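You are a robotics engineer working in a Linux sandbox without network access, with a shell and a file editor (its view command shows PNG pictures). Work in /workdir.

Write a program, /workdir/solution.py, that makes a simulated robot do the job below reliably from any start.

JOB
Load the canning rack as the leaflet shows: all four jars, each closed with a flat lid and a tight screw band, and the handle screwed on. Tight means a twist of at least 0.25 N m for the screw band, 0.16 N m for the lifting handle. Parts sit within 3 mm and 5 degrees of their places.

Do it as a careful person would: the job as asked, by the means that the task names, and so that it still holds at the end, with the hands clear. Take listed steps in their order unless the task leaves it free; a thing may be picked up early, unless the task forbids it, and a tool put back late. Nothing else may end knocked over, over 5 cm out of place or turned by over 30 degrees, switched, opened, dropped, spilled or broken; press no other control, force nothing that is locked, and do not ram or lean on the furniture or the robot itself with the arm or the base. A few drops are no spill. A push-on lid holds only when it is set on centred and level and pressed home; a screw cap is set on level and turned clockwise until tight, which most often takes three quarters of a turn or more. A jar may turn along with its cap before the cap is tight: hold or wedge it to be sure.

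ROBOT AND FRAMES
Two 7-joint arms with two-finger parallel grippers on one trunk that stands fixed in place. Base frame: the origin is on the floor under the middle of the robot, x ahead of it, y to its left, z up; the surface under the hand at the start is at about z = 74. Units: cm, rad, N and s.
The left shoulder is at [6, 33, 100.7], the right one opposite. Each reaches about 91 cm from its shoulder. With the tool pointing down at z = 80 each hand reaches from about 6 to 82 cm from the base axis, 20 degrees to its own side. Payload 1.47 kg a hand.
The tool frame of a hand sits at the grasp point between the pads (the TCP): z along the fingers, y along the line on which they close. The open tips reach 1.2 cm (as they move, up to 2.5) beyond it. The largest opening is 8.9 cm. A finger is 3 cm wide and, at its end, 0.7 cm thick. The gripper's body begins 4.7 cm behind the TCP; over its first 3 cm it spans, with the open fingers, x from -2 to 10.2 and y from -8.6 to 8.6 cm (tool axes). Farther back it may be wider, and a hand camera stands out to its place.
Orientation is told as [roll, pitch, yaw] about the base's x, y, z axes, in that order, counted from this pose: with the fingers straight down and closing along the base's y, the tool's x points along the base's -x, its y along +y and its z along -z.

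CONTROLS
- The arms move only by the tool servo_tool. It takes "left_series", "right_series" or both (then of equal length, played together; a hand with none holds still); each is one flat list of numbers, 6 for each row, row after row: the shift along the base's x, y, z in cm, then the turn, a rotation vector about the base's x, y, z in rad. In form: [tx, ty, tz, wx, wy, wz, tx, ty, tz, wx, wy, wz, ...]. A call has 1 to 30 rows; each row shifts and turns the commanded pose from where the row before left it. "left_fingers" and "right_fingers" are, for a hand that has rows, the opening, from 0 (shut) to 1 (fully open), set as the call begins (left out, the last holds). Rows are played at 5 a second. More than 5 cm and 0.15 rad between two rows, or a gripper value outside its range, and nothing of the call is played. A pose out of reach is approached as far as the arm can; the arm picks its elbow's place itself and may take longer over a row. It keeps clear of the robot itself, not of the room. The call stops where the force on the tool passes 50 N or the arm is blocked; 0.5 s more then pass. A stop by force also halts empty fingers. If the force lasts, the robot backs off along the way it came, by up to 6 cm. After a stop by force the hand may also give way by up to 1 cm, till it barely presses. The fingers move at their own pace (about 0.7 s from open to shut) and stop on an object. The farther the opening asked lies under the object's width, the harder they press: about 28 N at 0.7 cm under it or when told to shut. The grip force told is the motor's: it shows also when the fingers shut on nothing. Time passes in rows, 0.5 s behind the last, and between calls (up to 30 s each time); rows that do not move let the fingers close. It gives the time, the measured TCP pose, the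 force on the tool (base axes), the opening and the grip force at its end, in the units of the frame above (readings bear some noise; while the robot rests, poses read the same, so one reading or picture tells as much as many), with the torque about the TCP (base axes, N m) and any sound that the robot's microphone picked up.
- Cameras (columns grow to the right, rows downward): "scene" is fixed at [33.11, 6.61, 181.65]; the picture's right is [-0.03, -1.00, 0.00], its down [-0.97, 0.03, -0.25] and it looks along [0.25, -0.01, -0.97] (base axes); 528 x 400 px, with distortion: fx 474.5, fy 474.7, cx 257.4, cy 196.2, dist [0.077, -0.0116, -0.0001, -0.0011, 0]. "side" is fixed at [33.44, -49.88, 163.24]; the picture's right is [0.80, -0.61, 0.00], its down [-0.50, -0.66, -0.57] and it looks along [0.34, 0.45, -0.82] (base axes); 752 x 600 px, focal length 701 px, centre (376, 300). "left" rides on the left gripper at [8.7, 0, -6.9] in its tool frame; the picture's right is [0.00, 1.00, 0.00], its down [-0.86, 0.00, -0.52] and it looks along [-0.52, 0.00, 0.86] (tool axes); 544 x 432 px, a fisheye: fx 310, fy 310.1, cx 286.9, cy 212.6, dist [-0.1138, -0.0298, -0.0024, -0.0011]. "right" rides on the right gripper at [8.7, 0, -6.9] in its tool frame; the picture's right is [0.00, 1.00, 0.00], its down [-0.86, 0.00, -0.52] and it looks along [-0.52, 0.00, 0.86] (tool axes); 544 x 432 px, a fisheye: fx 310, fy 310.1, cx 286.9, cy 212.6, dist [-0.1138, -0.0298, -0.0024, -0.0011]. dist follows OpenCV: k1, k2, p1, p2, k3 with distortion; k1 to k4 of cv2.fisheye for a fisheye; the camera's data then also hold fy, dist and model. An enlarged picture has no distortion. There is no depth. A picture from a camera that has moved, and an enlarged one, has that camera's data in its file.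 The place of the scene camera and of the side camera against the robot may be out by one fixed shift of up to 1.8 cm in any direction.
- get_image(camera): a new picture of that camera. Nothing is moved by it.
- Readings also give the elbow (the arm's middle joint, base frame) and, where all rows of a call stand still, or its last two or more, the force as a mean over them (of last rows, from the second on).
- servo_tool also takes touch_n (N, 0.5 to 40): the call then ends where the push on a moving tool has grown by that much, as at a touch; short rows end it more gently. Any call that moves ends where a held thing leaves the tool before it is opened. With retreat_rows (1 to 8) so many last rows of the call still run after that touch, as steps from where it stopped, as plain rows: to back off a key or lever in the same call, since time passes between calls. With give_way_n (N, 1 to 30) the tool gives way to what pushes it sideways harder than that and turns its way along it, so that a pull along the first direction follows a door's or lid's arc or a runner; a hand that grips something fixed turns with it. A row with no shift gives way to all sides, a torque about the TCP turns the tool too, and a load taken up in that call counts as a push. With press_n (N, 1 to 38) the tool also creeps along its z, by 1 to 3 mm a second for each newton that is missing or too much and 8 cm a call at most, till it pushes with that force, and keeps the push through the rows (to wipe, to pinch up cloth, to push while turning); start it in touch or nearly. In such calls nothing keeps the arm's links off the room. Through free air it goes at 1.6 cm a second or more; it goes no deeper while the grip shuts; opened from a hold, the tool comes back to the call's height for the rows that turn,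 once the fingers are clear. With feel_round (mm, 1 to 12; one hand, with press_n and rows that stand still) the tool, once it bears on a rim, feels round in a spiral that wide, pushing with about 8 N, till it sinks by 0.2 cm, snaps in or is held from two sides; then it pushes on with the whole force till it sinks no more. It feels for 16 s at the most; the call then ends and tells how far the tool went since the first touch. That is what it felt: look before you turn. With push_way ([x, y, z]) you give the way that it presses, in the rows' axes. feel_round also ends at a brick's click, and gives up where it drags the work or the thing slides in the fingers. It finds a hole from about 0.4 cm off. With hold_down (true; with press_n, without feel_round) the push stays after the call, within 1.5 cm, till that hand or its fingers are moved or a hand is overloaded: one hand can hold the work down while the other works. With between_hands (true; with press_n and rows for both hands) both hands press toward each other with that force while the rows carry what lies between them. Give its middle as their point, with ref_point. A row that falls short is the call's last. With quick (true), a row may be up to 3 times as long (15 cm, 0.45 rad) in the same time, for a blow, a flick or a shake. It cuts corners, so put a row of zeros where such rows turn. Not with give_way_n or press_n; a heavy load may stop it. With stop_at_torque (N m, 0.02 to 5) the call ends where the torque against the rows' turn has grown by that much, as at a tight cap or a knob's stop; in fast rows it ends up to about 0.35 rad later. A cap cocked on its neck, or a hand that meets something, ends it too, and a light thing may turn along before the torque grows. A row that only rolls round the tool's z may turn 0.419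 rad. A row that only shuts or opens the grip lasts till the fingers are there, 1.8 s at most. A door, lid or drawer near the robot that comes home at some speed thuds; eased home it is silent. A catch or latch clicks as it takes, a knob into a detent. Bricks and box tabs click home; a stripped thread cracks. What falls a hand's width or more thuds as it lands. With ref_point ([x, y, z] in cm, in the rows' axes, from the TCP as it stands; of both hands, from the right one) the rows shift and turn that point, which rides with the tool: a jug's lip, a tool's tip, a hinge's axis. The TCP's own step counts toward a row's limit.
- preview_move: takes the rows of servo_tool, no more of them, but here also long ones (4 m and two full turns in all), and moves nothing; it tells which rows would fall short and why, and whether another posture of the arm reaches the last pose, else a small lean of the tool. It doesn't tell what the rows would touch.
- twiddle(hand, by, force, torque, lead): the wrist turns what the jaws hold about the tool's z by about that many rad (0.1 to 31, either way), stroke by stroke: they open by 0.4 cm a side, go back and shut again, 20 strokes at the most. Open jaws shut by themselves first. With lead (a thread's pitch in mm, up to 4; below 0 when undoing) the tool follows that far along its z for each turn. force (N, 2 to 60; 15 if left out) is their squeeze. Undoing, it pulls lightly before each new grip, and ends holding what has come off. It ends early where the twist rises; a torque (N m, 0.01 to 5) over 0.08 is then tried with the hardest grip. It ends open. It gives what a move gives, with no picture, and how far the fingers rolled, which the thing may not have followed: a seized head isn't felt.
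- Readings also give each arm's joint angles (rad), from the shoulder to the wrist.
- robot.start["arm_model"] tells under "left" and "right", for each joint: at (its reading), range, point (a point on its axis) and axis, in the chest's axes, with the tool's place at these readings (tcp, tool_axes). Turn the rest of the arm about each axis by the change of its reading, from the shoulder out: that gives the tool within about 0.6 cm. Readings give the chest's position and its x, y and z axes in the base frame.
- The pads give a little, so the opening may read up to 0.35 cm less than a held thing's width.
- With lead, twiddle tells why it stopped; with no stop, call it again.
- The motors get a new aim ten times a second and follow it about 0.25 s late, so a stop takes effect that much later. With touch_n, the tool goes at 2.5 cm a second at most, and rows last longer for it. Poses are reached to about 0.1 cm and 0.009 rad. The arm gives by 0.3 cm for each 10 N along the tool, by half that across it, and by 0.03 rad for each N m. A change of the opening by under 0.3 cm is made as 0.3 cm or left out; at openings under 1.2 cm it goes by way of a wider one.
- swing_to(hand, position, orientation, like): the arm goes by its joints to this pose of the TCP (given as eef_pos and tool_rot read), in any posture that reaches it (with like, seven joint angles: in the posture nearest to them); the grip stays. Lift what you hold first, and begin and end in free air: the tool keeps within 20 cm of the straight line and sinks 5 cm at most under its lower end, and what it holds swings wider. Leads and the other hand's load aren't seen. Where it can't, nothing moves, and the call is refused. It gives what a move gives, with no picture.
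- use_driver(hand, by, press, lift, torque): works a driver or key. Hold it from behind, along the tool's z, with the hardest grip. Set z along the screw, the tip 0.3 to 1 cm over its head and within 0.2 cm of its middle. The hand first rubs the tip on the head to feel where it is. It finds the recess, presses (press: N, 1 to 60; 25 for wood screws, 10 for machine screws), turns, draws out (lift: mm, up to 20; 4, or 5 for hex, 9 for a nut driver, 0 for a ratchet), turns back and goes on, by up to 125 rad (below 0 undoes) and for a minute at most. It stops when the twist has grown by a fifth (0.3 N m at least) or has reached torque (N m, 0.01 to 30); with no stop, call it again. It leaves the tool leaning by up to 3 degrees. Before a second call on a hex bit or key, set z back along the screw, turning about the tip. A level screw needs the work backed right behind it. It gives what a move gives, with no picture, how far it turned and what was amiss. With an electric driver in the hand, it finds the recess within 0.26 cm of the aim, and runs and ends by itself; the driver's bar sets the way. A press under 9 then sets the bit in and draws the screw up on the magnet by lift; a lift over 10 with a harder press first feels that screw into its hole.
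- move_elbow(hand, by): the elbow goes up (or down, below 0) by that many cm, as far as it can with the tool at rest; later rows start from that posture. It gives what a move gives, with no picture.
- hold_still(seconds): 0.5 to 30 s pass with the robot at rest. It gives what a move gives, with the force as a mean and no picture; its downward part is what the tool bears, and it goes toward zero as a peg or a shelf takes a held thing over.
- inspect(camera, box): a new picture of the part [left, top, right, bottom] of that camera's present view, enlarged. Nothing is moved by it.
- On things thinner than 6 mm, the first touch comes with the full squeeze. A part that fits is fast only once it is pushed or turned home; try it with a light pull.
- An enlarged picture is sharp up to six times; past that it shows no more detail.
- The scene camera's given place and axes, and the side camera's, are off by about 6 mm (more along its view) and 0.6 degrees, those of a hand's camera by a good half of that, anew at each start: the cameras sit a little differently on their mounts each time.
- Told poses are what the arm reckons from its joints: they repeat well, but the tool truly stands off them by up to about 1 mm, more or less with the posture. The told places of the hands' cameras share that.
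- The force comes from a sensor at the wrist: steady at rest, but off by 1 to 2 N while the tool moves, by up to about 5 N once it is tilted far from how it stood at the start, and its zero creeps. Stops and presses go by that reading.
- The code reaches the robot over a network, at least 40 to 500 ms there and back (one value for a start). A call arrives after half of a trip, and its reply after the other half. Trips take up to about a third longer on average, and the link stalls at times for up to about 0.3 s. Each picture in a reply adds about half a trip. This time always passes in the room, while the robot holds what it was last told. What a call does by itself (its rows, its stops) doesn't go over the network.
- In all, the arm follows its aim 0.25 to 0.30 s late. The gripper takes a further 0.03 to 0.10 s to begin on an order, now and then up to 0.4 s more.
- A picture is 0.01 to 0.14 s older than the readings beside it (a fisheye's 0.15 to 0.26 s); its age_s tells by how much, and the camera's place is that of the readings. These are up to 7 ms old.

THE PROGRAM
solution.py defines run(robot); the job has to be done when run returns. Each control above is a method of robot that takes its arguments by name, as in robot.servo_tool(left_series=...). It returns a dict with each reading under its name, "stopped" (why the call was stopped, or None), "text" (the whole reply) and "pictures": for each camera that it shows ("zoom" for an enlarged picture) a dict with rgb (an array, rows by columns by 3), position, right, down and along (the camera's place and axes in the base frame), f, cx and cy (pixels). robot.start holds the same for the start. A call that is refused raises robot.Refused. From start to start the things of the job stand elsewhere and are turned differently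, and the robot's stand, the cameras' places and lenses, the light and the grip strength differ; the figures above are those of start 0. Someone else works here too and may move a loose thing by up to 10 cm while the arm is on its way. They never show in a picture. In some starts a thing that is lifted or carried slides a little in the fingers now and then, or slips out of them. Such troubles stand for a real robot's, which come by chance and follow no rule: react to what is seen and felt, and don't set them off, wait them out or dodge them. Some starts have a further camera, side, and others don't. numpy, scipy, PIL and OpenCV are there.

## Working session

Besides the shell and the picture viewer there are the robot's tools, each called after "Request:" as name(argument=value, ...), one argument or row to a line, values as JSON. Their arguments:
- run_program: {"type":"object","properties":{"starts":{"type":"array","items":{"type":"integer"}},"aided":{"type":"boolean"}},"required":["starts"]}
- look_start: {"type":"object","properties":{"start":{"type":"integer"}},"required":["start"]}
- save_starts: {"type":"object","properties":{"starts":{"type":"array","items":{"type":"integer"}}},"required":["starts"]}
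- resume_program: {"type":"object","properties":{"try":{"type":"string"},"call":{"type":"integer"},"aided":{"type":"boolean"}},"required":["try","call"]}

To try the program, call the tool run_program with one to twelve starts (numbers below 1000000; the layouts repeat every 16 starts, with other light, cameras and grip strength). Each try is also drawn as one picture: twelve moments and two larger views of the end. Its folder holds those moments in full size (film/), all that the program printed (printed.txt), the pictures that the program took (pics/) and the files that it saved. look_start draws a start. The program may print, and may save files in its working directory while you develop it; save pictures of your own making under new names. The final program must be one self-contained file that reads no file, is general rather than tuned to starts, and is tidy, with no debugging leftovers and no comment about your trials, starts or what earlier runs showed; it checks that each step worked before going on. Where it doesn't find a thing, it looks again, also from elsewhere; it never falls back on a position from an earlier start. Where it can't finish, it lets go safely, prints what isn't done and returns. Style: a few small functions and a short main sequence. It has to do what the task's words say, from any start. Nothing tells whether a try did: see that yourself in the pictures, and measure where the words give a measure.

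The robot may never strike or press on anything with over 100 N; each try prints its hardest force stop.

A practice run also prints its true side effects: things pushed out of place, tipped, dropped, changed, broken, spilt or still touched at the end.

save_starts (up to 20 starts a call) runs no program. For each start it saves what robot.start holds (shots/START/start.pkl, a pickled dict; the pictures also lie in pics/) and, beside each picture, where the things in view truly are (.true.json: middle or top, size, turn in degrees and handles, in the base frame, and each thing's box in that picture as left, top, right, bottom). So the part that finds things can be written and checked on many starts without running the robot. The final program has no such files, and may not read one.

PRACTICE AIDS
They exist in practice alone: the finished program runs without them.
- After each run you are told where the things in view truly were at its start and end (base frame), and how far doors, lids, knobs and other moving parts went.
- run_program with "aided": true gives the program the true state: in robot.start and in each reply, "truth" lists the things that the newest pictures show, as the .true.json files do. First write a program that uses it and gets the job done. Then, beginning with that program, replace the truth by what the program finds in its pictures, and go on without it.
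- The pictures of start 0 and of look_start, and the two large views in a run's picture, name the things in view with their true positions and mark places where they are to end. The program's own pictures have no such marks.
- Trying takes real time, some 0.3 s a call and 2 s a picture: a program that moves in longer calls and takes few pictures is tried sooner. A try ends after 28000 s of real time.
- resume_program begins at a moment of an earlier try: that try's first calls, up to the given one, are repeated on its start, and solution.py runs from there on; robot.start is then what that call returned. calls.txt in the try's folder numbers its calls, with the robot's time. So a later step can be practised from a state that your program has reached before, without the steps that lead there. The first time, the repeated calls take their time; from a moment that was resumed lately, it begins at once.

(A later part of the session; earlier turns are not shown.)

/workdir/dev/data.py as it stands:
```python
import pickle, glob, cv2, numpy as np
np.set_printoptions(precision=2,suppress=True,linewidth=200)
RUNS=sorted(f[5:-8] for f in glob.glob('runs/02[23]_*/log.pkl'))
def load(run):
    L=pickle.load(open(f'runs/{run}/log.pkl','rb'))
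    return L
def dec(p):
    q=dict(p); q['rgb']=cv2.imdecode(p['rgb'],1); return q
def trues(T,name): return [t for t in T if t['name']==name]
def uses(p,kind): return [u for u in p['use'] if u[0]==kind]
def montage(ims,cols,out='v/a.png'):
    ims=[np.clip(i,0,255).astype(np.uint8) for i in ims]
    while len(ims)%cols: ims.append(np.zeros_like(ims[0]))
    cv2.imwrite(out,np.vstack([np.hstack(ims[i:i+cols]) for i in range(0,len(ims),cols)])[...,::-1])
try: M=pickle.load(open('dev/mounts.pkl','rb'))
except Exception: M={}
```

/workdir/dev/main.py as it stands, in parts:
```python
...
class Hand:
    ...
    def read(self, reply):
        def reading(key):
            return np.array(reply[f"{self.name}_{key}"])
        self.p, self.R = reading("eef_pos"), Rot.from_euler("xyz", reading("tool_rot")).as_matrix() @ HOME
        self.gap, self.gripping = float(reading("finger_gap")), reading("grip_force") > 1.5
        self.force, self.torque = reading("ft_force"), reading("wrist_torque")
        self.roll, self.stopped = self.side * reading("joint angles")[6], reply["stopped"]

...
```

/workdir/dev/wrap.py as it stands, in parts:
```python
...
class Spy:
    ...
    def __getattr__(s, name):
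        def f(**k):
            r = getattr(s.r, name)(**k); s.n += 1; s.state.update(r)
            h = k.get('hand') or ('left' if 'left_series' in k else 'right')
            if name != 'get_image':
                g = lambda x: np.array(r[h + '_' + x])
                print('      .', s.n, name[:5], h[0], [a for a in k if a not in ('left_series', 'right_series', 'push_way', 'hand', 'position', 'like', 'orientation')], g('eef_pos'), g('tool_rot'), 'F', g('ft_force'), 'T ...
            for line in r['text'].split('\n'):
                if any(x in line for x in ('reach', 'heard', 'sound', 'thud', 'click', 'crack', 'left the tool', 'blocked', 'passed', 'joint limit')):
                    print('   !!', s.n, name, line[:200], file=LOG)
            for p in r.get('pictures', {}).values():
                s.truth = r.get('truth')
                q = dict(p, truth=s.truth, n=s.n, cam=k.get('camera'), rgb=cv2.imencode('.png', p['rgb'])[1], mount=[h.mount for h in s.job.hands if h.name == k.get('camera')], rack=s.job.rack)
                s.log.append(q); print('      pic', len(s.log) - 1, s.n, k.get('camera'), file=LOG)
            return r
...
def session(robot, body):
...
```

View /workdir/v/a.png

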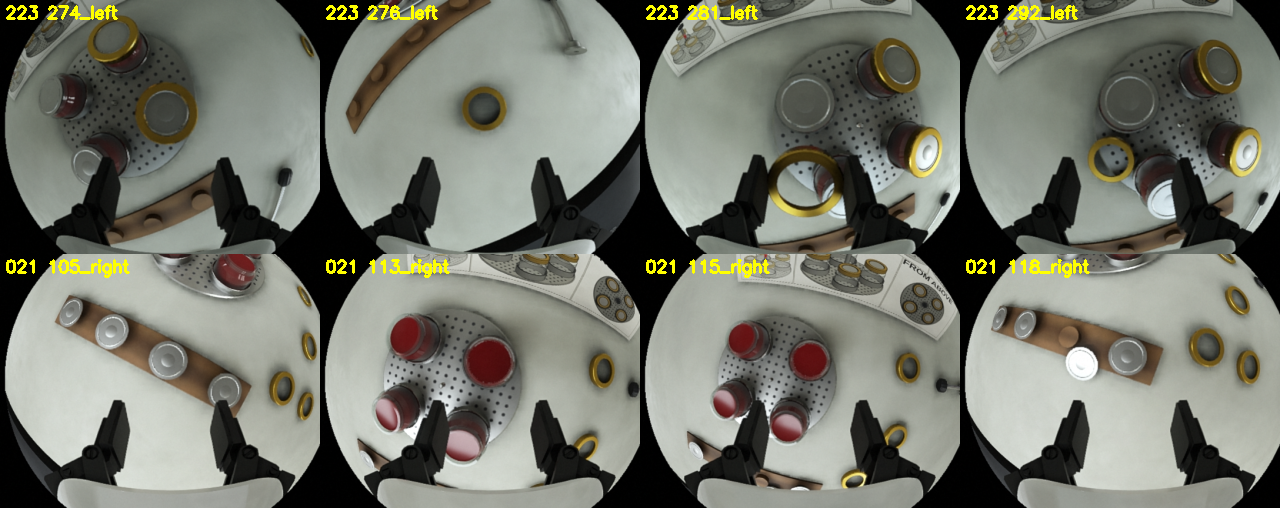

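```bash
cd /workdir; cat runs/049_start223/pics/281_left.json | head -c 700; echo; cat dev/pre.py | head -30; cat > dev/resume3.py <<'E'
# usage: resume3.py run call 'body source' [extra.py] -> solution.py for resume_program; state rebuilt from the try's pictures
import sys,json,glob,pickle,cv2,numpy as np
run,call,body=sys.argv[1],int(sys.argv[2]),sys.argv[3]
G={}; exec(open('dev/main.py').read(),G)
calls=[int(l.split()[0]) for l in open(f'runs/{run}/calls.txt') if 'get_image' in l]
fs=sorted([f for f in glob.glob(f'runs/{run}/pics/*.png') if '/000_' not in f],key=lambda f:int(f.split('/')[-1].split('_')[0]))
def load(f):
    p=json.load(open(f[:-4]+'.json')); p['rgb']=cv2.imread(f)[...,::-1].copy(); p['position']=np.array(p['position']); p['cam']=f[:-4].split('_')[-1]; return p
P=[load(f) for n,f in zip(calls,fs) if n<=call]
rack=G['rack_outline'](G['View'](P[0]))
m={h:G['camera_mount']([p for p in P if p['cam']==h][:3],rack).tolist() for h in ('left','right')}
yaw=0.0
for p in P:
    if p['cam'] in m:
        g=G['hole_grid'](G['View'](p,m[p['cam']]),rack)
        if g is not None: rack=g[0]; yaw+=(g[1]-yaw+np.pi/4)%(np.pi/2)-np.pi/4
print('rack',rack,'yaw',yaw,'cups',[(rack+6.63*G['way'](yaw+np.pi/4+k*np.pi/2)).round(1)[:2].tolist() for k in range(4)])
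S=pickle.load(open('shots/0/start.pkl','rb'))
am={k:{'point':np.array(v['point']).tolist()} for k,v in S['arm_model'].items() if k in('left','right')}
src=open('dev/main.py').read()+open('dev/wrap.py').read()+f'''
def body(job):
    for h in job.hands: h.mount=np.array({m}[h.name]); h.parked=h.p[2]>100
    job.rack=np.array({rack.tolist()}); job.yaw={yaw}
{body}
class R2:
    def __init__(s,r):
        s.r=r; s.Refused=r.Refused; s.start=dict(r.hold_still(seconds=0.5)); s.start['arm_model']={am}; s.start['pictures']={{'scene':0}}
    def __getattr__(s,n): return getattr(s.r,n)
def run(robot): session(R2(robot),body)
'''
if len(sys.argv)>4: src+=open(sys.argv[4]).read()
open('solution.py','w').write(src)
E
sed -i "s/g('finger_gap'), g('grip_force'), (r\['stopped'\]/g('finger_gap'), g('grip_force'), 'q', g('joint angles'), (r['stopped']/" dev/wrap.py; grep -c "joint angles" dev/wrap.py; awk '$1>=255 && $1<=290' runs/049_start223/calls.txt | tr '\n' ';'; python3 - <<'E'
import glob
calls=[int(l.split()[0]) for l in open('/workdir/runs/049_start223/calls.txt') if 'get_image' in l]
fs=sorted([f for f in glob.glob('/workdir/runs/049_start223/pics/*.png') if '/000_' not in f],key=lambda f:int(f.split('/')[-1].split('_')[0]))
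print([(n,f.split('/')[-1]) for n,f in zip(calls,fs)][50:58])
E
```

```text
{"position": [76.13, 13.47, 95.91], "right": [-0.2688, -0.9633, 0.0035], "down": [-0.9591, 0.2679, 0.0912], "along": [-0.0888, 0.0211, -0.9958], "f": 310.0, "cx": 286.9, "cy": 212.6, "fy": 310.1, "dist": [-0.1138, -0.0298, -0.0024, -0.0011], "model": "fisheye", "age_s": 0.181}
import sys,time; sys.path.insert(0,'dev')
from data import *
_src=open('dev/main.py').read()
_src=_src.replace("    if score[node] < score[second]","    hole_grid.info=(len(holes),good.sum(),score[node],score[second],np.sort(abs(steps-nodes[node]))[-2:])\n    if score[node] < score[second]")
exec(_src)
P={p.name:p for p in (JAR,LID,BAND,HANDLE)}
def vw(p): return View(dec(p),p['mount'][0] if p.get('mount') else STILL)
1
255 447.7 s get_image;256 449.7 s servo_tool;257 453.9 s swing_to;258 456.8 s servo_tool;259 456.9 s get_image;260 458.5 s servo_tool;261 460.3 s servo_tool;262 462.0 s servo_tool;263 467.0 s servo_tool;264 467.0 s get_image;265 468.8 s servo_tool;266 471.9 s servo_tool;267 473.7 s servo_tool;268 474.9 s servo_tool;269 475.0 s get_image;270 476.6 s servo_tool;271 476.6 s get_image;272 478.4 s servo_tool;273 480.6 s swing_to;274 485.2 s servo_tool;275 485.3 s get_image;276 486.7 s servo_tool;277 488.5 s servo_tool;278 490.2 s servo_tool;279 494.8 s servo_tool;280 497.4 s servo_tool;281 502.1 s servo_tool;282 502.1 s get_image;283 503.7 s servo_tool;284 505.5 s servo_tool;285 507.3 s servo_tool;286 511.9 s servo_tool;287 514.3 s servo_tool;288 518.9 s servo_tool;289 519.0 s get_image;290 520.5 s servo_tool;[(223, '262_left.png'), (234, '274_left.png'), (236, '276_left.png'), (241, '281_left.png'), (251, '292_left.png'), (255, '296_left.png'), (259, '300_right.png'), (264, '306_right.png')]
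```

```bash
cd /workdir; awk '$1>=234 && $1<=256' runs/049_start223/calls.txt | tr '\n' ';'; python3 dev/resume3.py 049_start223 234 '    job.fitted[JAR]=[0,1,2,3]; job.fitted[LID]=[0,1,2,3]; job.hands[1].parked=True
    job.loose[BAND]=[np.array([40.6,9.6,74.])]; job.clutter=cKDTree([[0,0]])
    cup=min(range(4),key=lambda c:apart(job.place_of(BAND,c),[77.4,13.3]))
    h=job.hands[0]; base=job.loose[BAND][0]; lean=h.lean_for(BAND,base,job.place_of(BAND,cup)); print(lean)
    hold=job.pick(h,BAND,base,lean); print(job.place(h,BAND,cup,hold,lean))'
```

```text
234 415.5 s get_image;235 418.4 s servo_tool;236 418.5 s get_image;237 420.4 s servo_tool;238 422.2 s servo_tool;239 424.0 s servo_tool;240 429.2 s servo_tool;241 429.3 s get_image;242 430.4 s servo_tool;243 431.2 s servo_tool;244 432.0 s servo_tool;245 434.6 s servo_tool;246 439.9 s servo_tool;247 441.8 s servo_tool;248 442.7 s servo_tool;249 443.5 s servo_tool;250 444.3 s servo_tool;251 444.4 s get_image;252 445.6 s servo_tool;253 446.6 s servo_tool;254 447.6 s servo_tool;255 447.7 s get_image;256 449.7 s servo_tool;rack [73.07907236  7.7847772  74.9       ] yaw 0.14824334978933984 cups [[77.0, 13.1], [67.7, 11.7], [69.1, 2.5], [78.4, 3.8]]
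```

Request:
resume_program(
  try="049_start223",
  call=234,
  aided=true,
)

```text
start 223: the program ran to its end; ended at 443 s after 16 calls; force stops 0; side effects: none; picture: runs/050_start223/film.png
truly, at the start (base frame, cm): canning rack middle [72.9, 7.9, 75.4], turned 98.0 degrees; canning jar middle [77.0, 36.7, 77.3], turned 71.0 degrees; flat lid middle [53.8, 27.5, 76.2], turned -84.0 degrees; canning jar middle [64.7, 25.3, 77.3], turned -90.0 degrees; flat lid middle [54.6, 19.5, 76.2], turned -84.0 degrees; canning jar middle [60.1, 40.0, 77.3], turned 85.0 degrees; flat lid middle [55.4, 11.5, 76.2], turned -84.0 degrees; canning jar middle [43.0, 22.9, 77.3], turned 108.0 degrees; flat lid middle [56.1, 3.6, 76.2], turned -84.0 degrees; screw band middle [40.6, 9.6, 74.7], turned 61.0 degrees; screw band middle [69.7, -33.0, 74.7], turned -35.0 degrees; screw band middle [60.5, -9.0, 74.7], turned -180.0 degrees; screw band middle [85.9, -21.3, 74.7], turned -18.0 degrees; lifting handle middle [46.3, -8.4, 75.7], turned -25.0 degrees; lid stand middle [55.0, 15.5, 75.0], turned -84.0 degrees
truly, at the end (base frame, cm): canning rack middle [73.0, 7.8, 75.4], turned 98.0 degrees; canning jar middle [76.9, 13.2, 78.2], turned 52.0 degrees; flat lid middle [67.8, 11.8, 81.5], turned -97.0 degrees; canning jar middle [78.3, 3.9, 78.2], turned -112.0 degrees; flat lid middle [76.9, 13.1, 81.5], turned -94.0 degrees; canning jar middle [67.7, 11.8, 78.2], turned 59.0 degrees; flat lid middle [69.2, 2.5, 81.5], turned -119.0 degrees; canning jar middle [69.1, 2.4, 78.2], turned 62.0 degrees; flat lid middle [78.3, 3.9, 81.5], turned -86.0 degrees; screw band middle [76.9, 13.2, 81.7], turned 80.0 degrees; screw band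 middle [69.7, -33.0, 74.7], turned -35.0 degrees; screw band middle [78.3, 3.9, 81.2], turned 91.0 degrees; screw band middle [69.1, 2.4, 81.2], turned -131.0 degrees; lifting handle middle [46.3, -8.4, 75.7], turned -25.0 degrees
0.45
True
DONE 12
```

```bash
cd /workdir; cut -c1-260 runs/050_start223/trace.txt | grep -v END | head -14; python3 dev/resume3.py 049_start223 241 '    job.fitted[JAR]=[0,1,2,3]; job.fitted[LID]=[0,1,2,3]; job.hands[1].parked=True
    job.clutter=cKDTree([[0,0]])
    cup=0; h=job.hands[0]; h.play([STILL]); v=h.look()
    R=attitude(h.outward(job.place_of(BAND,cup)),LEAN)
    goal=job.find(v,LID,job.place_of(LID,cup)); hold=np.array([0.,0,2.7]); hold=h.R.T@(held_place(v,BAND,h.point(hold))-h.p); print(goal,hold,at(goal,BAND.over)-R@hold)
    print(job.robot.preview_move(left_series=np.ravel(rows_through([(h.p,h.R),(at(goal,BAND.over)-R@hold,R)],2.0)).tolist())["text"])
    print(job.robot.start["arm_model"])
    h.play(rows_through([(h.p,h.R),(at(goal,BAND.over)-R@hold,R)],2.0)); print(job.robot.state["text"])'; python3 -c "
import pickle;S=pickle.load(open('/workdir/shots/0/start.pkl','rb'));print(S['arm_model']['left']['range'],S['arm_model']['right']['range'])"
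```

```text
      . 1 servo l ['left_fingers'] [36.58 12.33 87.44] [-0.    0.45  2.55] F [ 0.6  0.2 -0.3] T [-0.04  0.07 -0.05] 6.64 0.1 q [-1.85  0.55  2.27  2.85 -1.04  0.38  0.74] 
      pic 0 2 left
  = 2 find   BAND [40.6  9.6 74. ] -> [40.63  9.48 74.  ] err [ 0.03 -0.12 -0.  ]
      . 3 servo l [] [40.57  9.48 79.1 ] [0.   0.45 2.54] F [0.5 0.5 0. ] T [-0.08  0.05 -0.05] 6.64 0.1 q [-2.22 -0.12  2.69  2.76 -0.54 -0.21  0.44] 
      . 4 servo l ['touch_n'] [40.73  9.4  76.85] [0.   0.45 2.55] F [0.4 0.5 0.1] T [-0.08  0.04 -0.04] 6.64 0.0 q [-2.17 -0.24  2.65  2.75 -0.49 -0.3   0.43] 
      . 5 servo l ['left_fingers'] [40.72  9.41 76.85] [0.   0.45 2.55] F [0.6 0.3 0. ] T [-0.05  0.06 -0.04] 5.32 28.2 q [-2.17 -0.24  2.65  2.75 -0.49 -0.31  0.43] 
  = 5 grip  left BAND [40.63  9.48 74.  ] -0.595 0.450 -> True 
  = 5 pick  left BAND [40.6  9.6 74. ] 0.450 -> [-1.35 -0.    2.51] 
      . 6 servo l [] [71.45 14.73 85.95] [-0.    0.45  2.86] F [0.  0.5 0. ] T [-0.09 -0.01 -0.03] 5.32 28.0 q [-2.38 -0.65  2.58  1.72  0.67  0.46 -0.44] 
      pic 1 7 left
  = 7 find_rack   0.200 -> True err [ 0.05 -0.1 ] 0.4
  = 7 find   LID [77.   13.02 81.3 ] -> [76.9  13.09 81.3 ] err [-0.   -0.11 -0.  ]
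  = 7 held_place  BAND [71.34 14.77 83.1 ] -> [71.28 14.75 83.11] err [-0.02 -0.05  0.01]
      . 8 servo l [] [77.07 13.11 85.84] [0.   0.45 2.87] F [ 0.2  0.2 -0.1] T [-0.04  0.   -0.01] 5.32 28.5 q [-2.48 -0.84  2.61  1.4   0.64  0.6  -0.36] 
rack [72.9877636   7.86326897 74.9       ] yaw 0.14770619700516974 cups [[76.9, 13.2], [67.7, 11.8], [69.0, 2.5], [78.3, 3.9]]
[[-3.05433, 3.05433], [-2.02458, 2.05949], [-3.05433, 3.05433], [-0.05236, 3.15905], [-3.05433, 3.05433], [-1.65806, 3.10669], [-3.05433, 3.05433]] [[-3.05433, 3.05433], [-2.02458, 2.05949], [-3.05433, 3.05433], [-0.05236, 3.15905], [-3.05433, 3.05433], [-1.65806, 3.10669], [-3.05433, 3.05433]]
```

Request:
resume_program(
  try="049_start223",
  call=241,
  aided=true,
)

```text
start 223: the program ran to its end; ended at 442 s after 9 calls; force stops 0; side effects: none; picture: runs/051_start223/film.png
truly, at the start (base frame, cm): canning rack middle [72.9, 7.9, 75.4], turned 98.0 degrees; canning jar middle [77.0, 36.7, 77.3], turned 71.0 degrees; flat lid middle [53.8, 27.5, 76.2], turned -84.0 degrees; canning jar middle [64.7, 25.3, 77.3], turned -90.0 degrees; flat lid middle [54.6, 19.5, 76.2], turned -84.0 degrees; canning jar middle [60.1, 40.0, 77.3], turned 85.0 degrees; flat lid middle [55.4, 11.5, 76.2], turned -84.0 degrees; canning jar middle [43.0, 22.9, 77.3], turned 108.0 degrees; flat lid middle [56.1, 3.6, 76.2], turned -84.0 degrees; screw band middle [40.6, 9.6, 74.7], turned 61.0 degrees; screw band middle [69.7, -33.0, 74.7], turned -35.0 degrees; screw band middle [60.5, -9.0, 74.7], turned -180.0 degrees; screw band middle [85.9, -21.3, 74.7], turned -18.0 degrees; lifting handle middle [46.3, -8.4, 75.7], turned -25.0 degrees; lid stand middle [55.0, 15.5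, 75.0], turned -84.0 degrees
truly, at the end (base frame, cm): canning rack middle [73.0, 7.8, 75.4], turned 98.0 degrees; canning jar middle [76.9, 13.2, 78.2], turned 52.0 degrees; flat lid middle [67.7, 11.8, 81.5], turned -97.0 degrees; canning jar middle [78.3, 3.9, 78.2], turned -112.0 degrees; flat lid middle [76.9, 13.2, 81.5], turned -94.0 degrees; canning jar middle [67.7, 11.8, 78.2], turned 59.0 degrees; flat lid middle [69.2, 2.5, 81.5], turned -119.0 degrees; canning jar middle [69.1, 2.4, 78.2], turned 62.0 degrees; flat lid middle [78.3, 3.9, 81.5], turned -86.0 degrees; screw band middle [74.1, 19.3, 75.2], turned 149.0 degrees; screw band middle [69.7, -33.0, 74.7], turned -35.0 degrees; screw band middle [78.3, 3.9, 81.2], turned 91.0 degrees; screw band middle [69.1, 2.4, 81.2], turned -131.0 degrees; lifting handle middle [46.3, -8.4, 75.7], turned -25.0 degrees
[76.87 13.08 81.3 ] [-1.32  0.05  2.49] [76.98 13.1  85.91]
FAILED 3 KeyError('left_eef_pos')
```

```bash
cd /workdir; cut -c1-260 runs/051_start223/trace.txt | grep -v END | grep '^      \.' | head -14; sed -i "s/if name != 'get_image':/if name not in ('get_image', 'preview_move'):/" dev/wrap.py; grep -n preview dev/wrap.py; python3 - <<'E'
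import pickle,numpy as np
np.set_printoptions(precision=2,suppress=True)
S=pickle.load(open('/workdir/shots/0/start.pkl','rb'))
for k,v in S['arm_model']['left'].items(): print(k,np.array(v).round(2).tolist())
E
cat dev/fk.py | head -40
```

```text
      . 1 servo l [] [71.47 14.64 85.94] [0.   0.45 2.87] F [ 0.2  0.6 -0.1] T [-0.09  0.01 -0.04] 5.24 26.3 q [-2.63 -1.31  1.86  0.61 -1.79 -1.2   2.77] 
      . 4 servo l ['touch_n'] [71.47 14.65 84.52] [0.   0.45 2.87] F [-0.1  0.   0.4] T [-0.02  0.01  0.  ] 5.24 26.3 q [-2.6  -1.32  1.86  0.69 -1.77 -1.17  2.72] stopped in row 10 (left hand): the force on the tool changed
      . 5 servo l ['left_fingers'] [71.45 14.69 87.43] [0.   0.46 2.87] F [-0.1  0.3  0. ] T [-0.05 -0.03 -0.02] 6.47 0.0 q [-2.7  -1.33  1.82  0.45 -1.77 -1.25  2.85] 
      . 6 servo l [] [65.74 16.31 99.14] [0.   0.46 2.87] F [ 0.4  0.4 -0.1] T [-0.06  0.04 -0.03] 6.47 0.1 q [-2.39 -1.01  1.77  1.02 -1.92 -1.31  2.6 ] 
      . 7 swing l [] [ 42.    47.94 105.94] [ 0.    0.45 -2.84] F [-0.9 -0.4 -0.3] T [ 0.03 -0.11  0.02] 6.47 0.1 q [-0.4  -0.65 -0.02  2.51  0.06  0.83 -0.14] 
14:            if name not in ('get_image', 'preview_move'):
at [0.69, -0.27, -0.25, 2.08, -0.07, 1.32, -2.67]
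range [[-3.05, 3.05], [-2.02, 2.06], [-3.05, 3.05], [-0.05, 3.16], [-3.05, 3.05], [-1.66, 3.11], [-3.05, 3.05]]
point [[6.0, 33.0, 0.0], [6.0, 33.0, 0.0], [0.1, 37.91, 28.28], [4.7, 35.76, 29.61], [36.21, 20.3, 28.6], [36.21, 20.3, 28.6], [43.0, 16.88, 18.9]]
axis [[0.0, 0.0, -1.0], [0.64, 0.77, 0.0], [0.2, -0.17, -0.97], [0.44, 0.9, -0.06], [-0.86, 0.44, 0.25], [0.45, 0.89, 0.0], [-0.0, -0.0, 1.0]]
import pickle,numpy as np
from scipy.spatial.transform import Rotation as Rot
np.set_printoptions(precision=2,suppress=True,linewidth=200)
st=pickle.load(open('/workdir/shots/0/start.pkl','rb'))
def fk(h,q):
    m=st['arm_model'][h]; R=np.eye(3); t=np.zeros(3); P=[]
    for a,p,ax,qq in zip(m['at'],m['point'],m['axis'],q):
        P.append(R@p+t); r=Rot.from_rotvec(np.array(ax)*(qq-a)).as_matrix(); t=t+R@(p-r@p); R=R@r
    return np.array(P)+[0,0,100.7],R@m['tcp']+t+[0,0,100.7],R@np.array(m['tool_axes']).T
if __name__=='__main__':
    print(*fk('right',[-0.2,0.99,0.4,2.48,-0.12,-1.65,-0.4]),sep='\n')Traceback (most recent call last):
  File "<stdin>", line 4, in <module>
numpy._core._exceptions._UFuncOutputCastingError: Cannot cast ufunc 'multiply' output from dtype('float64') to dtype('bool') with casting rule 'same_kind'
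```

```bash
cd /workdir; awk '$1>=412' runs/049_start220/calls.txt | grep get_image | tr '\n' ';'; python3 dev/resume3.py 049_start220 415 '    job.fitted[JAR]=[0,1,2,3]; job.fitted[LID]=[0,1,2,3]; job.hands[1].parked=True
    job.clutter=cKDTree([[0,0]]); h=job.hands[0]; h.play([STILL])
    cup=min(range(4),key=lambda c:apart(job.place_of(BAND,c),[76.2,1.5]))
    base=job.place_of(BAND,cup); print(h.outward(base),h.swivel(BAND,base),apart(base,h.shoulder),apart(base,job.hands[1].shoulder))
    for skew in 0.9,0.5,1.2: print(skew,h.tipping(BAND,base,0.28,way(bearing(base-job.rack)+skew)))
    job.twist(h,BAND,cup,0.36,0.9); job.twist(h,BAND,cup,0.36,0.5); job.twist(h,BAND,cup,0.36,1.2)'
```

```text
415 769.3 s get_image;435 801.3 s get_image;446 814.3 s get_image;457 827.6 s get_image;rack [71.93733053 -4.07161149 74.9       ] yaw 0.12473397947596643 cups [[76.0, 1.2], [66.7, -0.0], [67.9, -9.3], [77.2, -8.1]]
```

Request:
resume_program(
  try="049_start220",
  call=415,
  aided=true,
)

```text
start 220: the program ran to its end; ended at 871 s after 73 calls; force stops 0; side effects: none; picture: runs/052_start220/film.png
truly, at the start (base frame, cm): canning rack middle [70.5, -3.9, 75.4], turned -66.0 degrees; canning jar middle [46.6, 21.2, 77.3], turned 105.0 degrees; flat lid middle [52.0, 12.0, 76.2], turned -90.0 degrees; canning jar middle [61.0, 38.2, 77.3], turned -53.0 degrees; flat lid middle [52.0, 4.0, 76.2], turned -90.0 degrees; canning jar middle [74.1, 41.6, 77.3], turned 11.0 degrees; flat lid middle [52.0, -4.0, 76.2], turned -90.0 degrees; canning jar middle [59.6, 17.4, 77.3], turned -103.0 degrees; flat lid middle [52.0, -12.0, 76.2], turned -90.0 degrees; screw band middle [43.8, -1.4, 74.7], turned -79.0 degrees; screw band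 middle [81.5, -28.9, 74.7], turned -8.0 degrees; screw band middle [81.3, -38.7, 74.7], turned 54.0 degrees; screw band middle [56.4, -44.3, 74.7], turned 167.0 degrees; lifting handle middle [63.4, -30.3, 75.7], turned -116.0 degrees; lid stand middle [52.0, 0.0, 75.0], turned -90.0 degrees
truly, at the end (base frame, cm): canning rack middle [72.8, -4.0, 75.4], turned -87.0 degrees; canning jar middle [77.9, -8.4, 78.2], turned -5.0 degrees; flat lid middle [77.3, 0.7, 81.5], turned 80.0 degrees; canning jar middle [67.9, 0.3, 78.2], turned -159.0 degrees; flat lid middle [67.9, 0.4, 81.5], turned -164.0 degrees; canning jar middle [77.3, 0.8, 78.2], turned 151.0 degrees; flat lid middle [78.0, -8.4, 81.5], turned 178.0 degrees; canning jar middle [68.5, -8.9, 78.2], turned 172.0 degrees; flat lid middle [68.5, -8.9, 81.5], turned -157.0 degrees; screw band middle [67.9, 0.3, 81.2], turned 111.0 degrees; screw band middle [68.5, -8.9, 81.2], turned -151.0 degrees; screw band middle [77.9, -8.4, 81.2], turned -96.0 degrees; screw band middle [77.3, 0.8, 81.2], turned -68.0 degrees; lifting handle middle [63.4, -30.3, 75.7], turned -116.0 degrees
-0.42686904938589626 0.8 76.89591297077007 77.88800792560605
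0.9 (np.float64(0.17313095061410383), array([-0.99, -0.17, -0.  ]))
0.5 (np.float64(-0.22686904938589608), array([-0.97,  0.22, -0.  ]))
1.2 (np.float64(0.4731309506141039), array([-0.89, -0.46, -0.  ]))
FAILED 69 Trouble('the screw band could not be gripped on its thread')
```

```bash
cd /workdir; cat > dev/tr.sh <<'E'
#!/bin/bash
# compact trace: tr.sh run from to
awk -v a=$2 -v b=$3 '{m=($1=="."||$1=="="||$1==">>"||$1=="!!")?$2:($1=="pic"?$3:-1); if(m>=a && m<=b) print}' runs/$1/trace.txt | sed -E "s/ +/ /g; s/\[ /[/g; s/ \]/]/g; s/'//g; s/ F \[[^]]*\] T \[[^]]*\]//; s/_fingers/_f/" | grep -v '^ pic' | cut -c1-190
E
chmod +x dev/tr.sh; ls runs | tail -2; dev/tr.sh 052_start220 0 200 | grep -v "press_n" | head -50
```

```text
051_start223
052_start220
 . 1 servo l [] [71.28 1.1 87.49] [0. 0.45 -3.11] 6.91 0.1 q [0.32 0.74 0.25 1.4 -0.61 0.7 0.91] 
 . 2 servo l [left_f] [76.06 1.23 89.58] [0.31 0.43 -2.83] 6.91 0.1 q [0.22 0.82 0.31 1.29 -0.46 0.57 0.94] 
 . 3 servo l [] [76.04 1.22 89.56] [0.31 0.43 -2.83] 6.91 0.0 q [0.22 0.82 0.31 1.29 -0.46 0.57 0.94] 
 . 4 servo l [left_f] [71.56 -0.86 87.45] [0. 0.45 -2.72] 6.91 0.1 q [0.51 0.88 0.11 1.11 -0.56 0.97 1.26] 
 = 5 find_rack -> True err [-0.05 -0.12] 0.2
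 = 5 find BAND [76.11 1.22 81.] -> [76.13 1.14 81.] err [-0.07 -0.16 0.5]
 . 6 servo l [] [76.16 1.13 85.43] [-0. 0.45 -2.72] 6.91 0.1 q [0.48 1.07 0.1 0.83 -0.53 1.02 1.16] 
 . 7 servo l [touch_n] [76.11 1.1 83.31] [-0. 0.45 -2.72] 6.91 0.1 q [0.48 1.1 0.09 0.85 -0.54 0.98 1.18] 
 . 8 servo l [left_f] [76.09 1.2 83.32] [-0. 0.45 -2.72] 5.33 27.7 q [0.47 1.1 0.09 0.85 -0.53 0.99 1.18] 
 = 8 grip left BAND [76.13 1.14 80.45] 0.423 -> True 
 . 18 servo l [left_f] [75.94 1.93 85.34] [-0.01 0.45 3.08] 6.59 0.1 q [0.28 0.92 0.27 1.18 -0.58 0.71 0.71] 
 = 18 twist left BAND 0 0.360 0.900 -> 0.461 
 . 19 servo l [left_f] [76.15 1.23 89.65] [0.32 0.43 3.05] 6.88 0.0 q [0.02 0.89 0.56 1.25 -0.35 0.61 0.37] 
 . 20 servo l [] [76.15 1.23 89.63] [0.31 0.43 3.05] 6.88 0.0 q [0.02 0.89 0.56 1.25 -0.35 0.61 0.37] 
 . 21 servo l [left_f] [71.3 1.03 87.52] [0.01 0.45 -3.11] 6.88 0.1 q [0.34 0.74 0.22 1.4 -0.58 0.69 0.89] 
 = 22 find_rack -> True err [-0.05 -0.17] 0.1
 = 22 find BAND [76.13 1.16 81.] -> [76.12 1.22 81.] err [-0.08 -0.18 0.5]
 . 23 servo l [] [76.08 1.23 85.37] [-0. 0.45 -3.12] 6.88 0.1 q [0.34 0.94 0.21 1.11 -0.55 0.76 0.8] 
 . 24 servo l [touch_n] [76.16 1.28 83.33] [-0. 0.46 -3.12] 6.88 0.0 q [0.35 0.96 0.2 1.13 -0.56 0.71 0.82] 
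 . 25 servo l [left_f] [76.14 1.28 83.35] [-0. 0.46 -3.12] 5.33 27.9 q [0.35 0.96 0.2 1.13 -0.56 0.71 0.82] 
 = 25 grip left BAND [76.12 1.22 80.45] 0.024 -> True 
 . 35 servo l [left_f] [76.27 1.75 85.61] [-0.01 0.46 2.67] 6.59 0.1 q [0.11 0.94 0.46 1.22 -0.53 0.63 0.21] 
 = 35 twist left BAND 0 0.360 0.500 -> 0.405 
 . 36 servo l [left_f] [76.04 1.14 89.47] [0.31 0.43 -2.53] 6.88 0.0 q [0.4 0.83 0.11 1.22 -0.46 0.65 1.29] 
 . 37 servo l [] [76.04 1.15 89.5] [0.31 0.43 -2.54] 6.88 0.0 q [0.39 0.82 0.11 1.23 -0.46 0.65 1.29] 
 . 38 servo l [left_f] [72.34 -1.95 87.54] [0.01 0.45 -2.41] 6.88 0.1 q [0.62 1.28 -0.01 0.36 -0.43 1.4 1.4] 
 = 39 find_rack -> True err [-0.02 -0.18] 0.1
 = 39 find BAND [76.15 1.25 81.] -> [76.17 1.34 81.] err [-0.03 -0.06 0.5]
 . 40 servo l [] [72.36 -1.91 87.49] [0. 0.45 -2.41] 6.88 0.0 q [0.62 1.28 -0.01 0.36 -0.43 1.4 1.4] 
 !! 40 servo_tool left hand out of reach, approached as far as the arm can: row 1 (row 1: the arm is stretched; short by 2.8 cm and 0.0 rad)
 . 41 servo l [] [72.86 -1.34 87.11] [0. 0.45 -2.42] 6.88 0.0 q [0.61 1.29 -0.01 0.36 -0.43 1.4 1.38] 
 !! 41 servo_tool left hand out of reach, approached as far as the arm can: row 1 (row 1: the arm is stretched; short by 1.9 cm and 0.0 rad)
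 . 42 servo l [] [73.45 -0.55 86.62] [-0. 0.45 -2.42] 6.88 0.1 q [0.61 1.26 -0.08 0.43 -0.37 1.34 1.38] 
 !! 42 servo_tool left hand out of reach, approached as far as the arm can: row 1 (row 1: the arm is stretched; short by 1.3 cm and 0.0 rad)
 . 43 servo l [touch_n] [74.37 0.32 85.27] [0.01 0.45 -2.41] 6.88 0.0 q [0.64 1.27 -0.28 0.48 -0.16 1.28 1.33] 
 !! 43 servo_tool left hand out of reach, approached as far as the arm can: row 5 (row 5: the arm is stretched; short by 0.6 cm and 0.0 rad)
 . 44 servo l [touch_n] [74.61 0.6 84.93] [0.01 0.45 -2.41] 6.88 0.0 q [0.62 1.31 -0.29 0.42 -0.15 1.3 1.32] 
 !! 44 servo_tool left hand out of reach, approached as far as the arm can: row 2 (row 2: the arm is stretched; short by 0.4 cm and 0.0 rad)
 . 45 servo l [touch_n] [74.67 0.83 84.46] [0.01 0.45 -2.41] 6.88 0.0 q [0.67 1.27 -0.44 0.52 -0.01 1.24 1.29] 
 !! 45 servo_tool left hand out of reach, approached as far as the arm can: row 2 (row 2: the arm is stretched; short by 0.6 cm and 0.0 rad)
 . 46 servo l [left_f] [74.75 0.8 84.69] [0.01 0.45 -2.42] 0.0 22.4 q [0.67 1.28 -0.43 0.5 -0.01 1.25 1.29] 
 . 47 servo l [left_f] [74.57 0.93 87.39] [0.01 0.45 -2.42] 6.62 0.0 q [0.64 1.3 -0.43 0.37 -0.01 1.35 1.27] 
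 = 47 grip left BAND [76.17 1.34 80.45] 0.724 -> False 
 . 48 servo l [left_f] [73.83 -0.02 87.53] [0. 0.45 -2.42] 6.62 0.1 q [0.67 1.26 -0.44 0.44 -0.01 1.33 1.28] 
 !! 48 servo_tool left hand out of reach, approached as far as the arm can: row 2 (row 2: the arm is stretched; short by 2.3 cm and 0.0 rad)
 . 49 servo l [left_f] [72.4 -1.88 87.58] [0. 0.45 -2.42] 6.62 0.0 q [0.72 1.24 -0.44 0.49 -0.02 1.32 1.32] 
 = 50 find_rack -> True err [-0.08 -0.27] 0.1
 = 50 find BAND [76.19 1.16 81.] -> [76.25 1.15 81.] err [-0.05 -0.15 0.5]
 . 51 servo l [] [72.57 -1.74 87.36] [0. 0.45 -2.42] 6.62 0.2 q [0.71 1.25 -0.44 0.47 -0.02 1.33 1.32] 
 !! 51 servo_tool left hand out of reach, approached as far as the arm can: row 1 (row 1: the arm is stretched; short by 2.5 cm and 0.0 rad)
```

```bash
cd /workdir; awk '$1>=78 && $1<=92' runs/049_start350021/calls.txt | tr '\n' ';'; python3 dev/resume3.py 049_start350021 86 '    h=job.hands[1]; h.play([STILL]); job.hands[0].parked=True; job.look_down(h,np.array([48,-11,74.]),6)'
```

```text
78 142.3 s servo_tool;79 142.5 s get_image;80 144.6 s servo_tool;81 146.4 s swing_to;82 149.9 s servo_tool;83 150.1 s get_image;84 151.7 s servo_tool;85 153.4 s servo_tool;86 154.7 s servo_tool;87 156.7 s servo_tool;88 158.6 s servo_tool;89 160.4 s servo_tool;90 160.6 s get_image;91 162.3 s servo_tool;92 162.5 s get_image;rack [70.47373075 -6.68784978 74.9       ] yaw -0.022534255500605838 cups [[75.3, -2.1], [65.9, -1.9], [65.7, -11.3], [75.1, -11.5]]
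```

Request:
resume_program(
  try="049_start350021",
  call=87,
  aided=true,
)

```text
start 350021: the program ran to its end; ended at 164 s after 7 calls; force stops 0; side effects: none; picture: runs/053_start350021/film.png
truly, at the start (base frame, cm): canning rack middle [70.4, -6.7, 75.4], turned -2.0 degrees; canning jar middle [60.3, 16.3, 77.3], turned 67.0 degrees; flat lid middle [49.9, 6.7, 76.2], turned -90.0 degrees; canning jar middle [65.0, 29.3, 77.3], turned 100.0 degrees; flat lid middle [50.0, -1.3, 76.2], turned -90.0 degrees; canning jar middle [39.3, -5.8, 77.3], turned 139.0 degrees; flat lid middle [50.0, -9.3, 76.2], turned -90.0 degrees; canning jar middle [75.1, 17.2, 77.3], turned -9.0 degrees; flat lid middle [50.0, -17.3, 76.2], turned -90.0 degrees; screw band middle [55.8, -36.1, 74.7], turned 65.0 degrees; screw band middle [66.3, -31.4, 74.7], turned -62.0 degrees; screw band middle [79.4, -28.9, 74.7], turned 76.0 degrees; screw band middle [55.2, -27.1, 74.7], turned 150.0 degrees; lifting handle middle [80.4, -44.7, 75.7], turned 102.0 degrees; lid stand middle [50.0, -5.3, 75.0], turned -90.0 degrees
truly, at the end (base frame, cm): canning rack middle [70.4, -6.7, 75.4], turned -2.0 degrees; canning jar middle [75.2, -2.1, 78.2], turned 48.0 degrees; flat lid middle [49.9, 6.7, 76.2], turned -90.0 degrees; canning jar middle [65.9, -1.9, 78.2], turned 73.0 degrees; flat lid middle [50.0, -1.3, 76.2], turned -90.0 degrees; canning jar middle [65.7, -11.2, 78.2], turned 132.0 degrees; flat lid middle [47.2, -11.9, 74.7], turned -101.0 degrees; canning jar middle [75.0, -11.5, 78.2], turned -29.0 degrees; flat lid middle [50.0, -17.3, 76.2], turned -90.0 degrees; screw band middle [55.8, -36.1, 74.7], turned 65.0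 degrees; screw band middle [66.3, -31.4, 74.7], turned -62.0 degrees; screw band middle [79.4, -28.9, 74.7], turned 76.0 degrees; screw band middle [55.2, -27.1, 74.7], turned 150.0 degrees; lifting handle middle [80.4, -44.7, 75.7], turned 102.0 degrees
DONE 3
```

```bash
cd /workdir; cut -c1-220 runs/053_start350021/trace.txt | grep -v "END {'name': 'canning\|END {'name': 'screw" | head -20; cat dev/inject.py | head -40
```

```text
      . 1 servo r [] [ 56.42 -10.68  85.38] [-0.    0.45 -2.72] F [-0.4 -0.1  0.1] T [ 0.01 -0.05 -0.01] 3.95 0.1 q [-0.05  0.26  0.43  2.29 -0.38  0.18  0.28] 
      . 2 servo r ['right_fingers'] [ 43.66 -13.3   87.45] [ 0.    0.45 -2.66] F [ 0.  -0.1 -0.1] T [ 0.   -0.02  0.01] 5.95 0.0 q [-0.01 -0.22  0.57  2.73  0.47  0.16 -0.34] 
      pic 0 3 right
DONE
      . 4 servo r [] [ 43.68 -13.23  99.03] [ 0.    0.45 -2.66] F [-0.5 -0.2  0. ] T [ 0.02 -0.09  0.  ] 5.95 0.0 q [-0.01 -0.51  0.48  2.57  0.41  0.61 -0.3 ] 
      . 5 swing r [] [ 41.93 -48.16 106.03] [-0.01  0.45  2.84] F [-0.3 -0.5  0.1] T [ 0.04 -0.02  0.01] 5.95 0.1 q [-0.39 -0.65 -0.03  2.51  0.06  0.83 -0.15] 
      pic 1 6 scene
END {'name': 'flat lid', 'centre': [49.9, 6.7, 76.2], 'size': [4.5, 4.5, 0.4], 'yaw': -90.0, 'tilt': 0, 'foot_top_z': [76.0, 76.4]}
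END {'name': 'flat lid', 'centre': [50.0, -1.3, 76.2], 'size': [4.5, 4.5, 0.4], 'yaw': -90.0, 'tilt': 0, 'foot_top_z': [76.0, 76.4]}
END {'name': 'flat lid', 'centre': [47.2, -11.9, 74.7], 'size': [4.5, 4.5, 0.4], 'yaw': -101.0, 'tilt': 19, 'foot_top_z': [73.7, 75.8]}
END {'name': 'flat lid', 'centre': [50.0, -17.3, 76.2], 'size': [4.5, 4.5, 0.4], 'yaw': -90.0, 'tilt': 0, 'foot_top_z': [76.0, 76.4]}
END {'name': 'lifting handle', 'centre': [80.4, -44.7, 75.7], 'size': [3.8, 3.8, 13.3], 'yaw': 102.0, 'tilt': 92, 'foot_top_z': [73.6, 77.8]}

import random
def body(job):
    rnd = random.Random(int(abs(job.hands[0].p[0]) * 100) + 7); armed = [None]; play = Hand.play; count = {JAR: 0, HANDLE: 0}
    def cut(hand, rows, gap=None, **how):
        kind = armed[0]
        if kind and hand.gripping and len(rows) > 6 and not how and gap is None:
            path = hand.p + np.cumsum(np.array(rows)[:, :3], 0)
            ks = [k for k in range(2, len(rows) - 2) if kind is HANDLE or 3 < apart(path[k - 1], job.rack) < 13]
            if ks:
                k = rnd.choice(ks); armed[0] = None; count[kind] += 1
                play(hand, rows[:k]); print('>> DROP', kind.name, hand.p, round(apart(hand.p, job.rack), 1), file=LOG)
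                play(hand, [np.array(rows[k]) * f for f in (0.1, 0.2, 0.3)], gap=8.9)
                hand.stopped = 'dropped'; job.robot.get_image(camera=hand.name)
                print('>> LIES', [(t['centre'], t['tilt']) for t in SPY[0].truth if t['name'] == kind.name and (t['tilt'] or t['centre'][2] not in (77.3, 78.2))], file=LOG)
                return False
        return play(hand, rows, gap, **how)
    Hand.play = cut
    job.survey()
    jars = np.mean(job.loose[JAR], axis=0)
    cups = sorted(range(4), key=lambda cup: -apart(job.place_of(JAR, cup), jars))
    chosen = rnd.sample(cups, 2)
    for cup in cups:
        armed[0] = JAR if cup in chosen else None
        job.install(JAR, cup)
    armed[0] = HANDLE
    job.floor = TABLE + 19
    job.install(HANDLE, 0)
def run(robot): session(robot, body)
```

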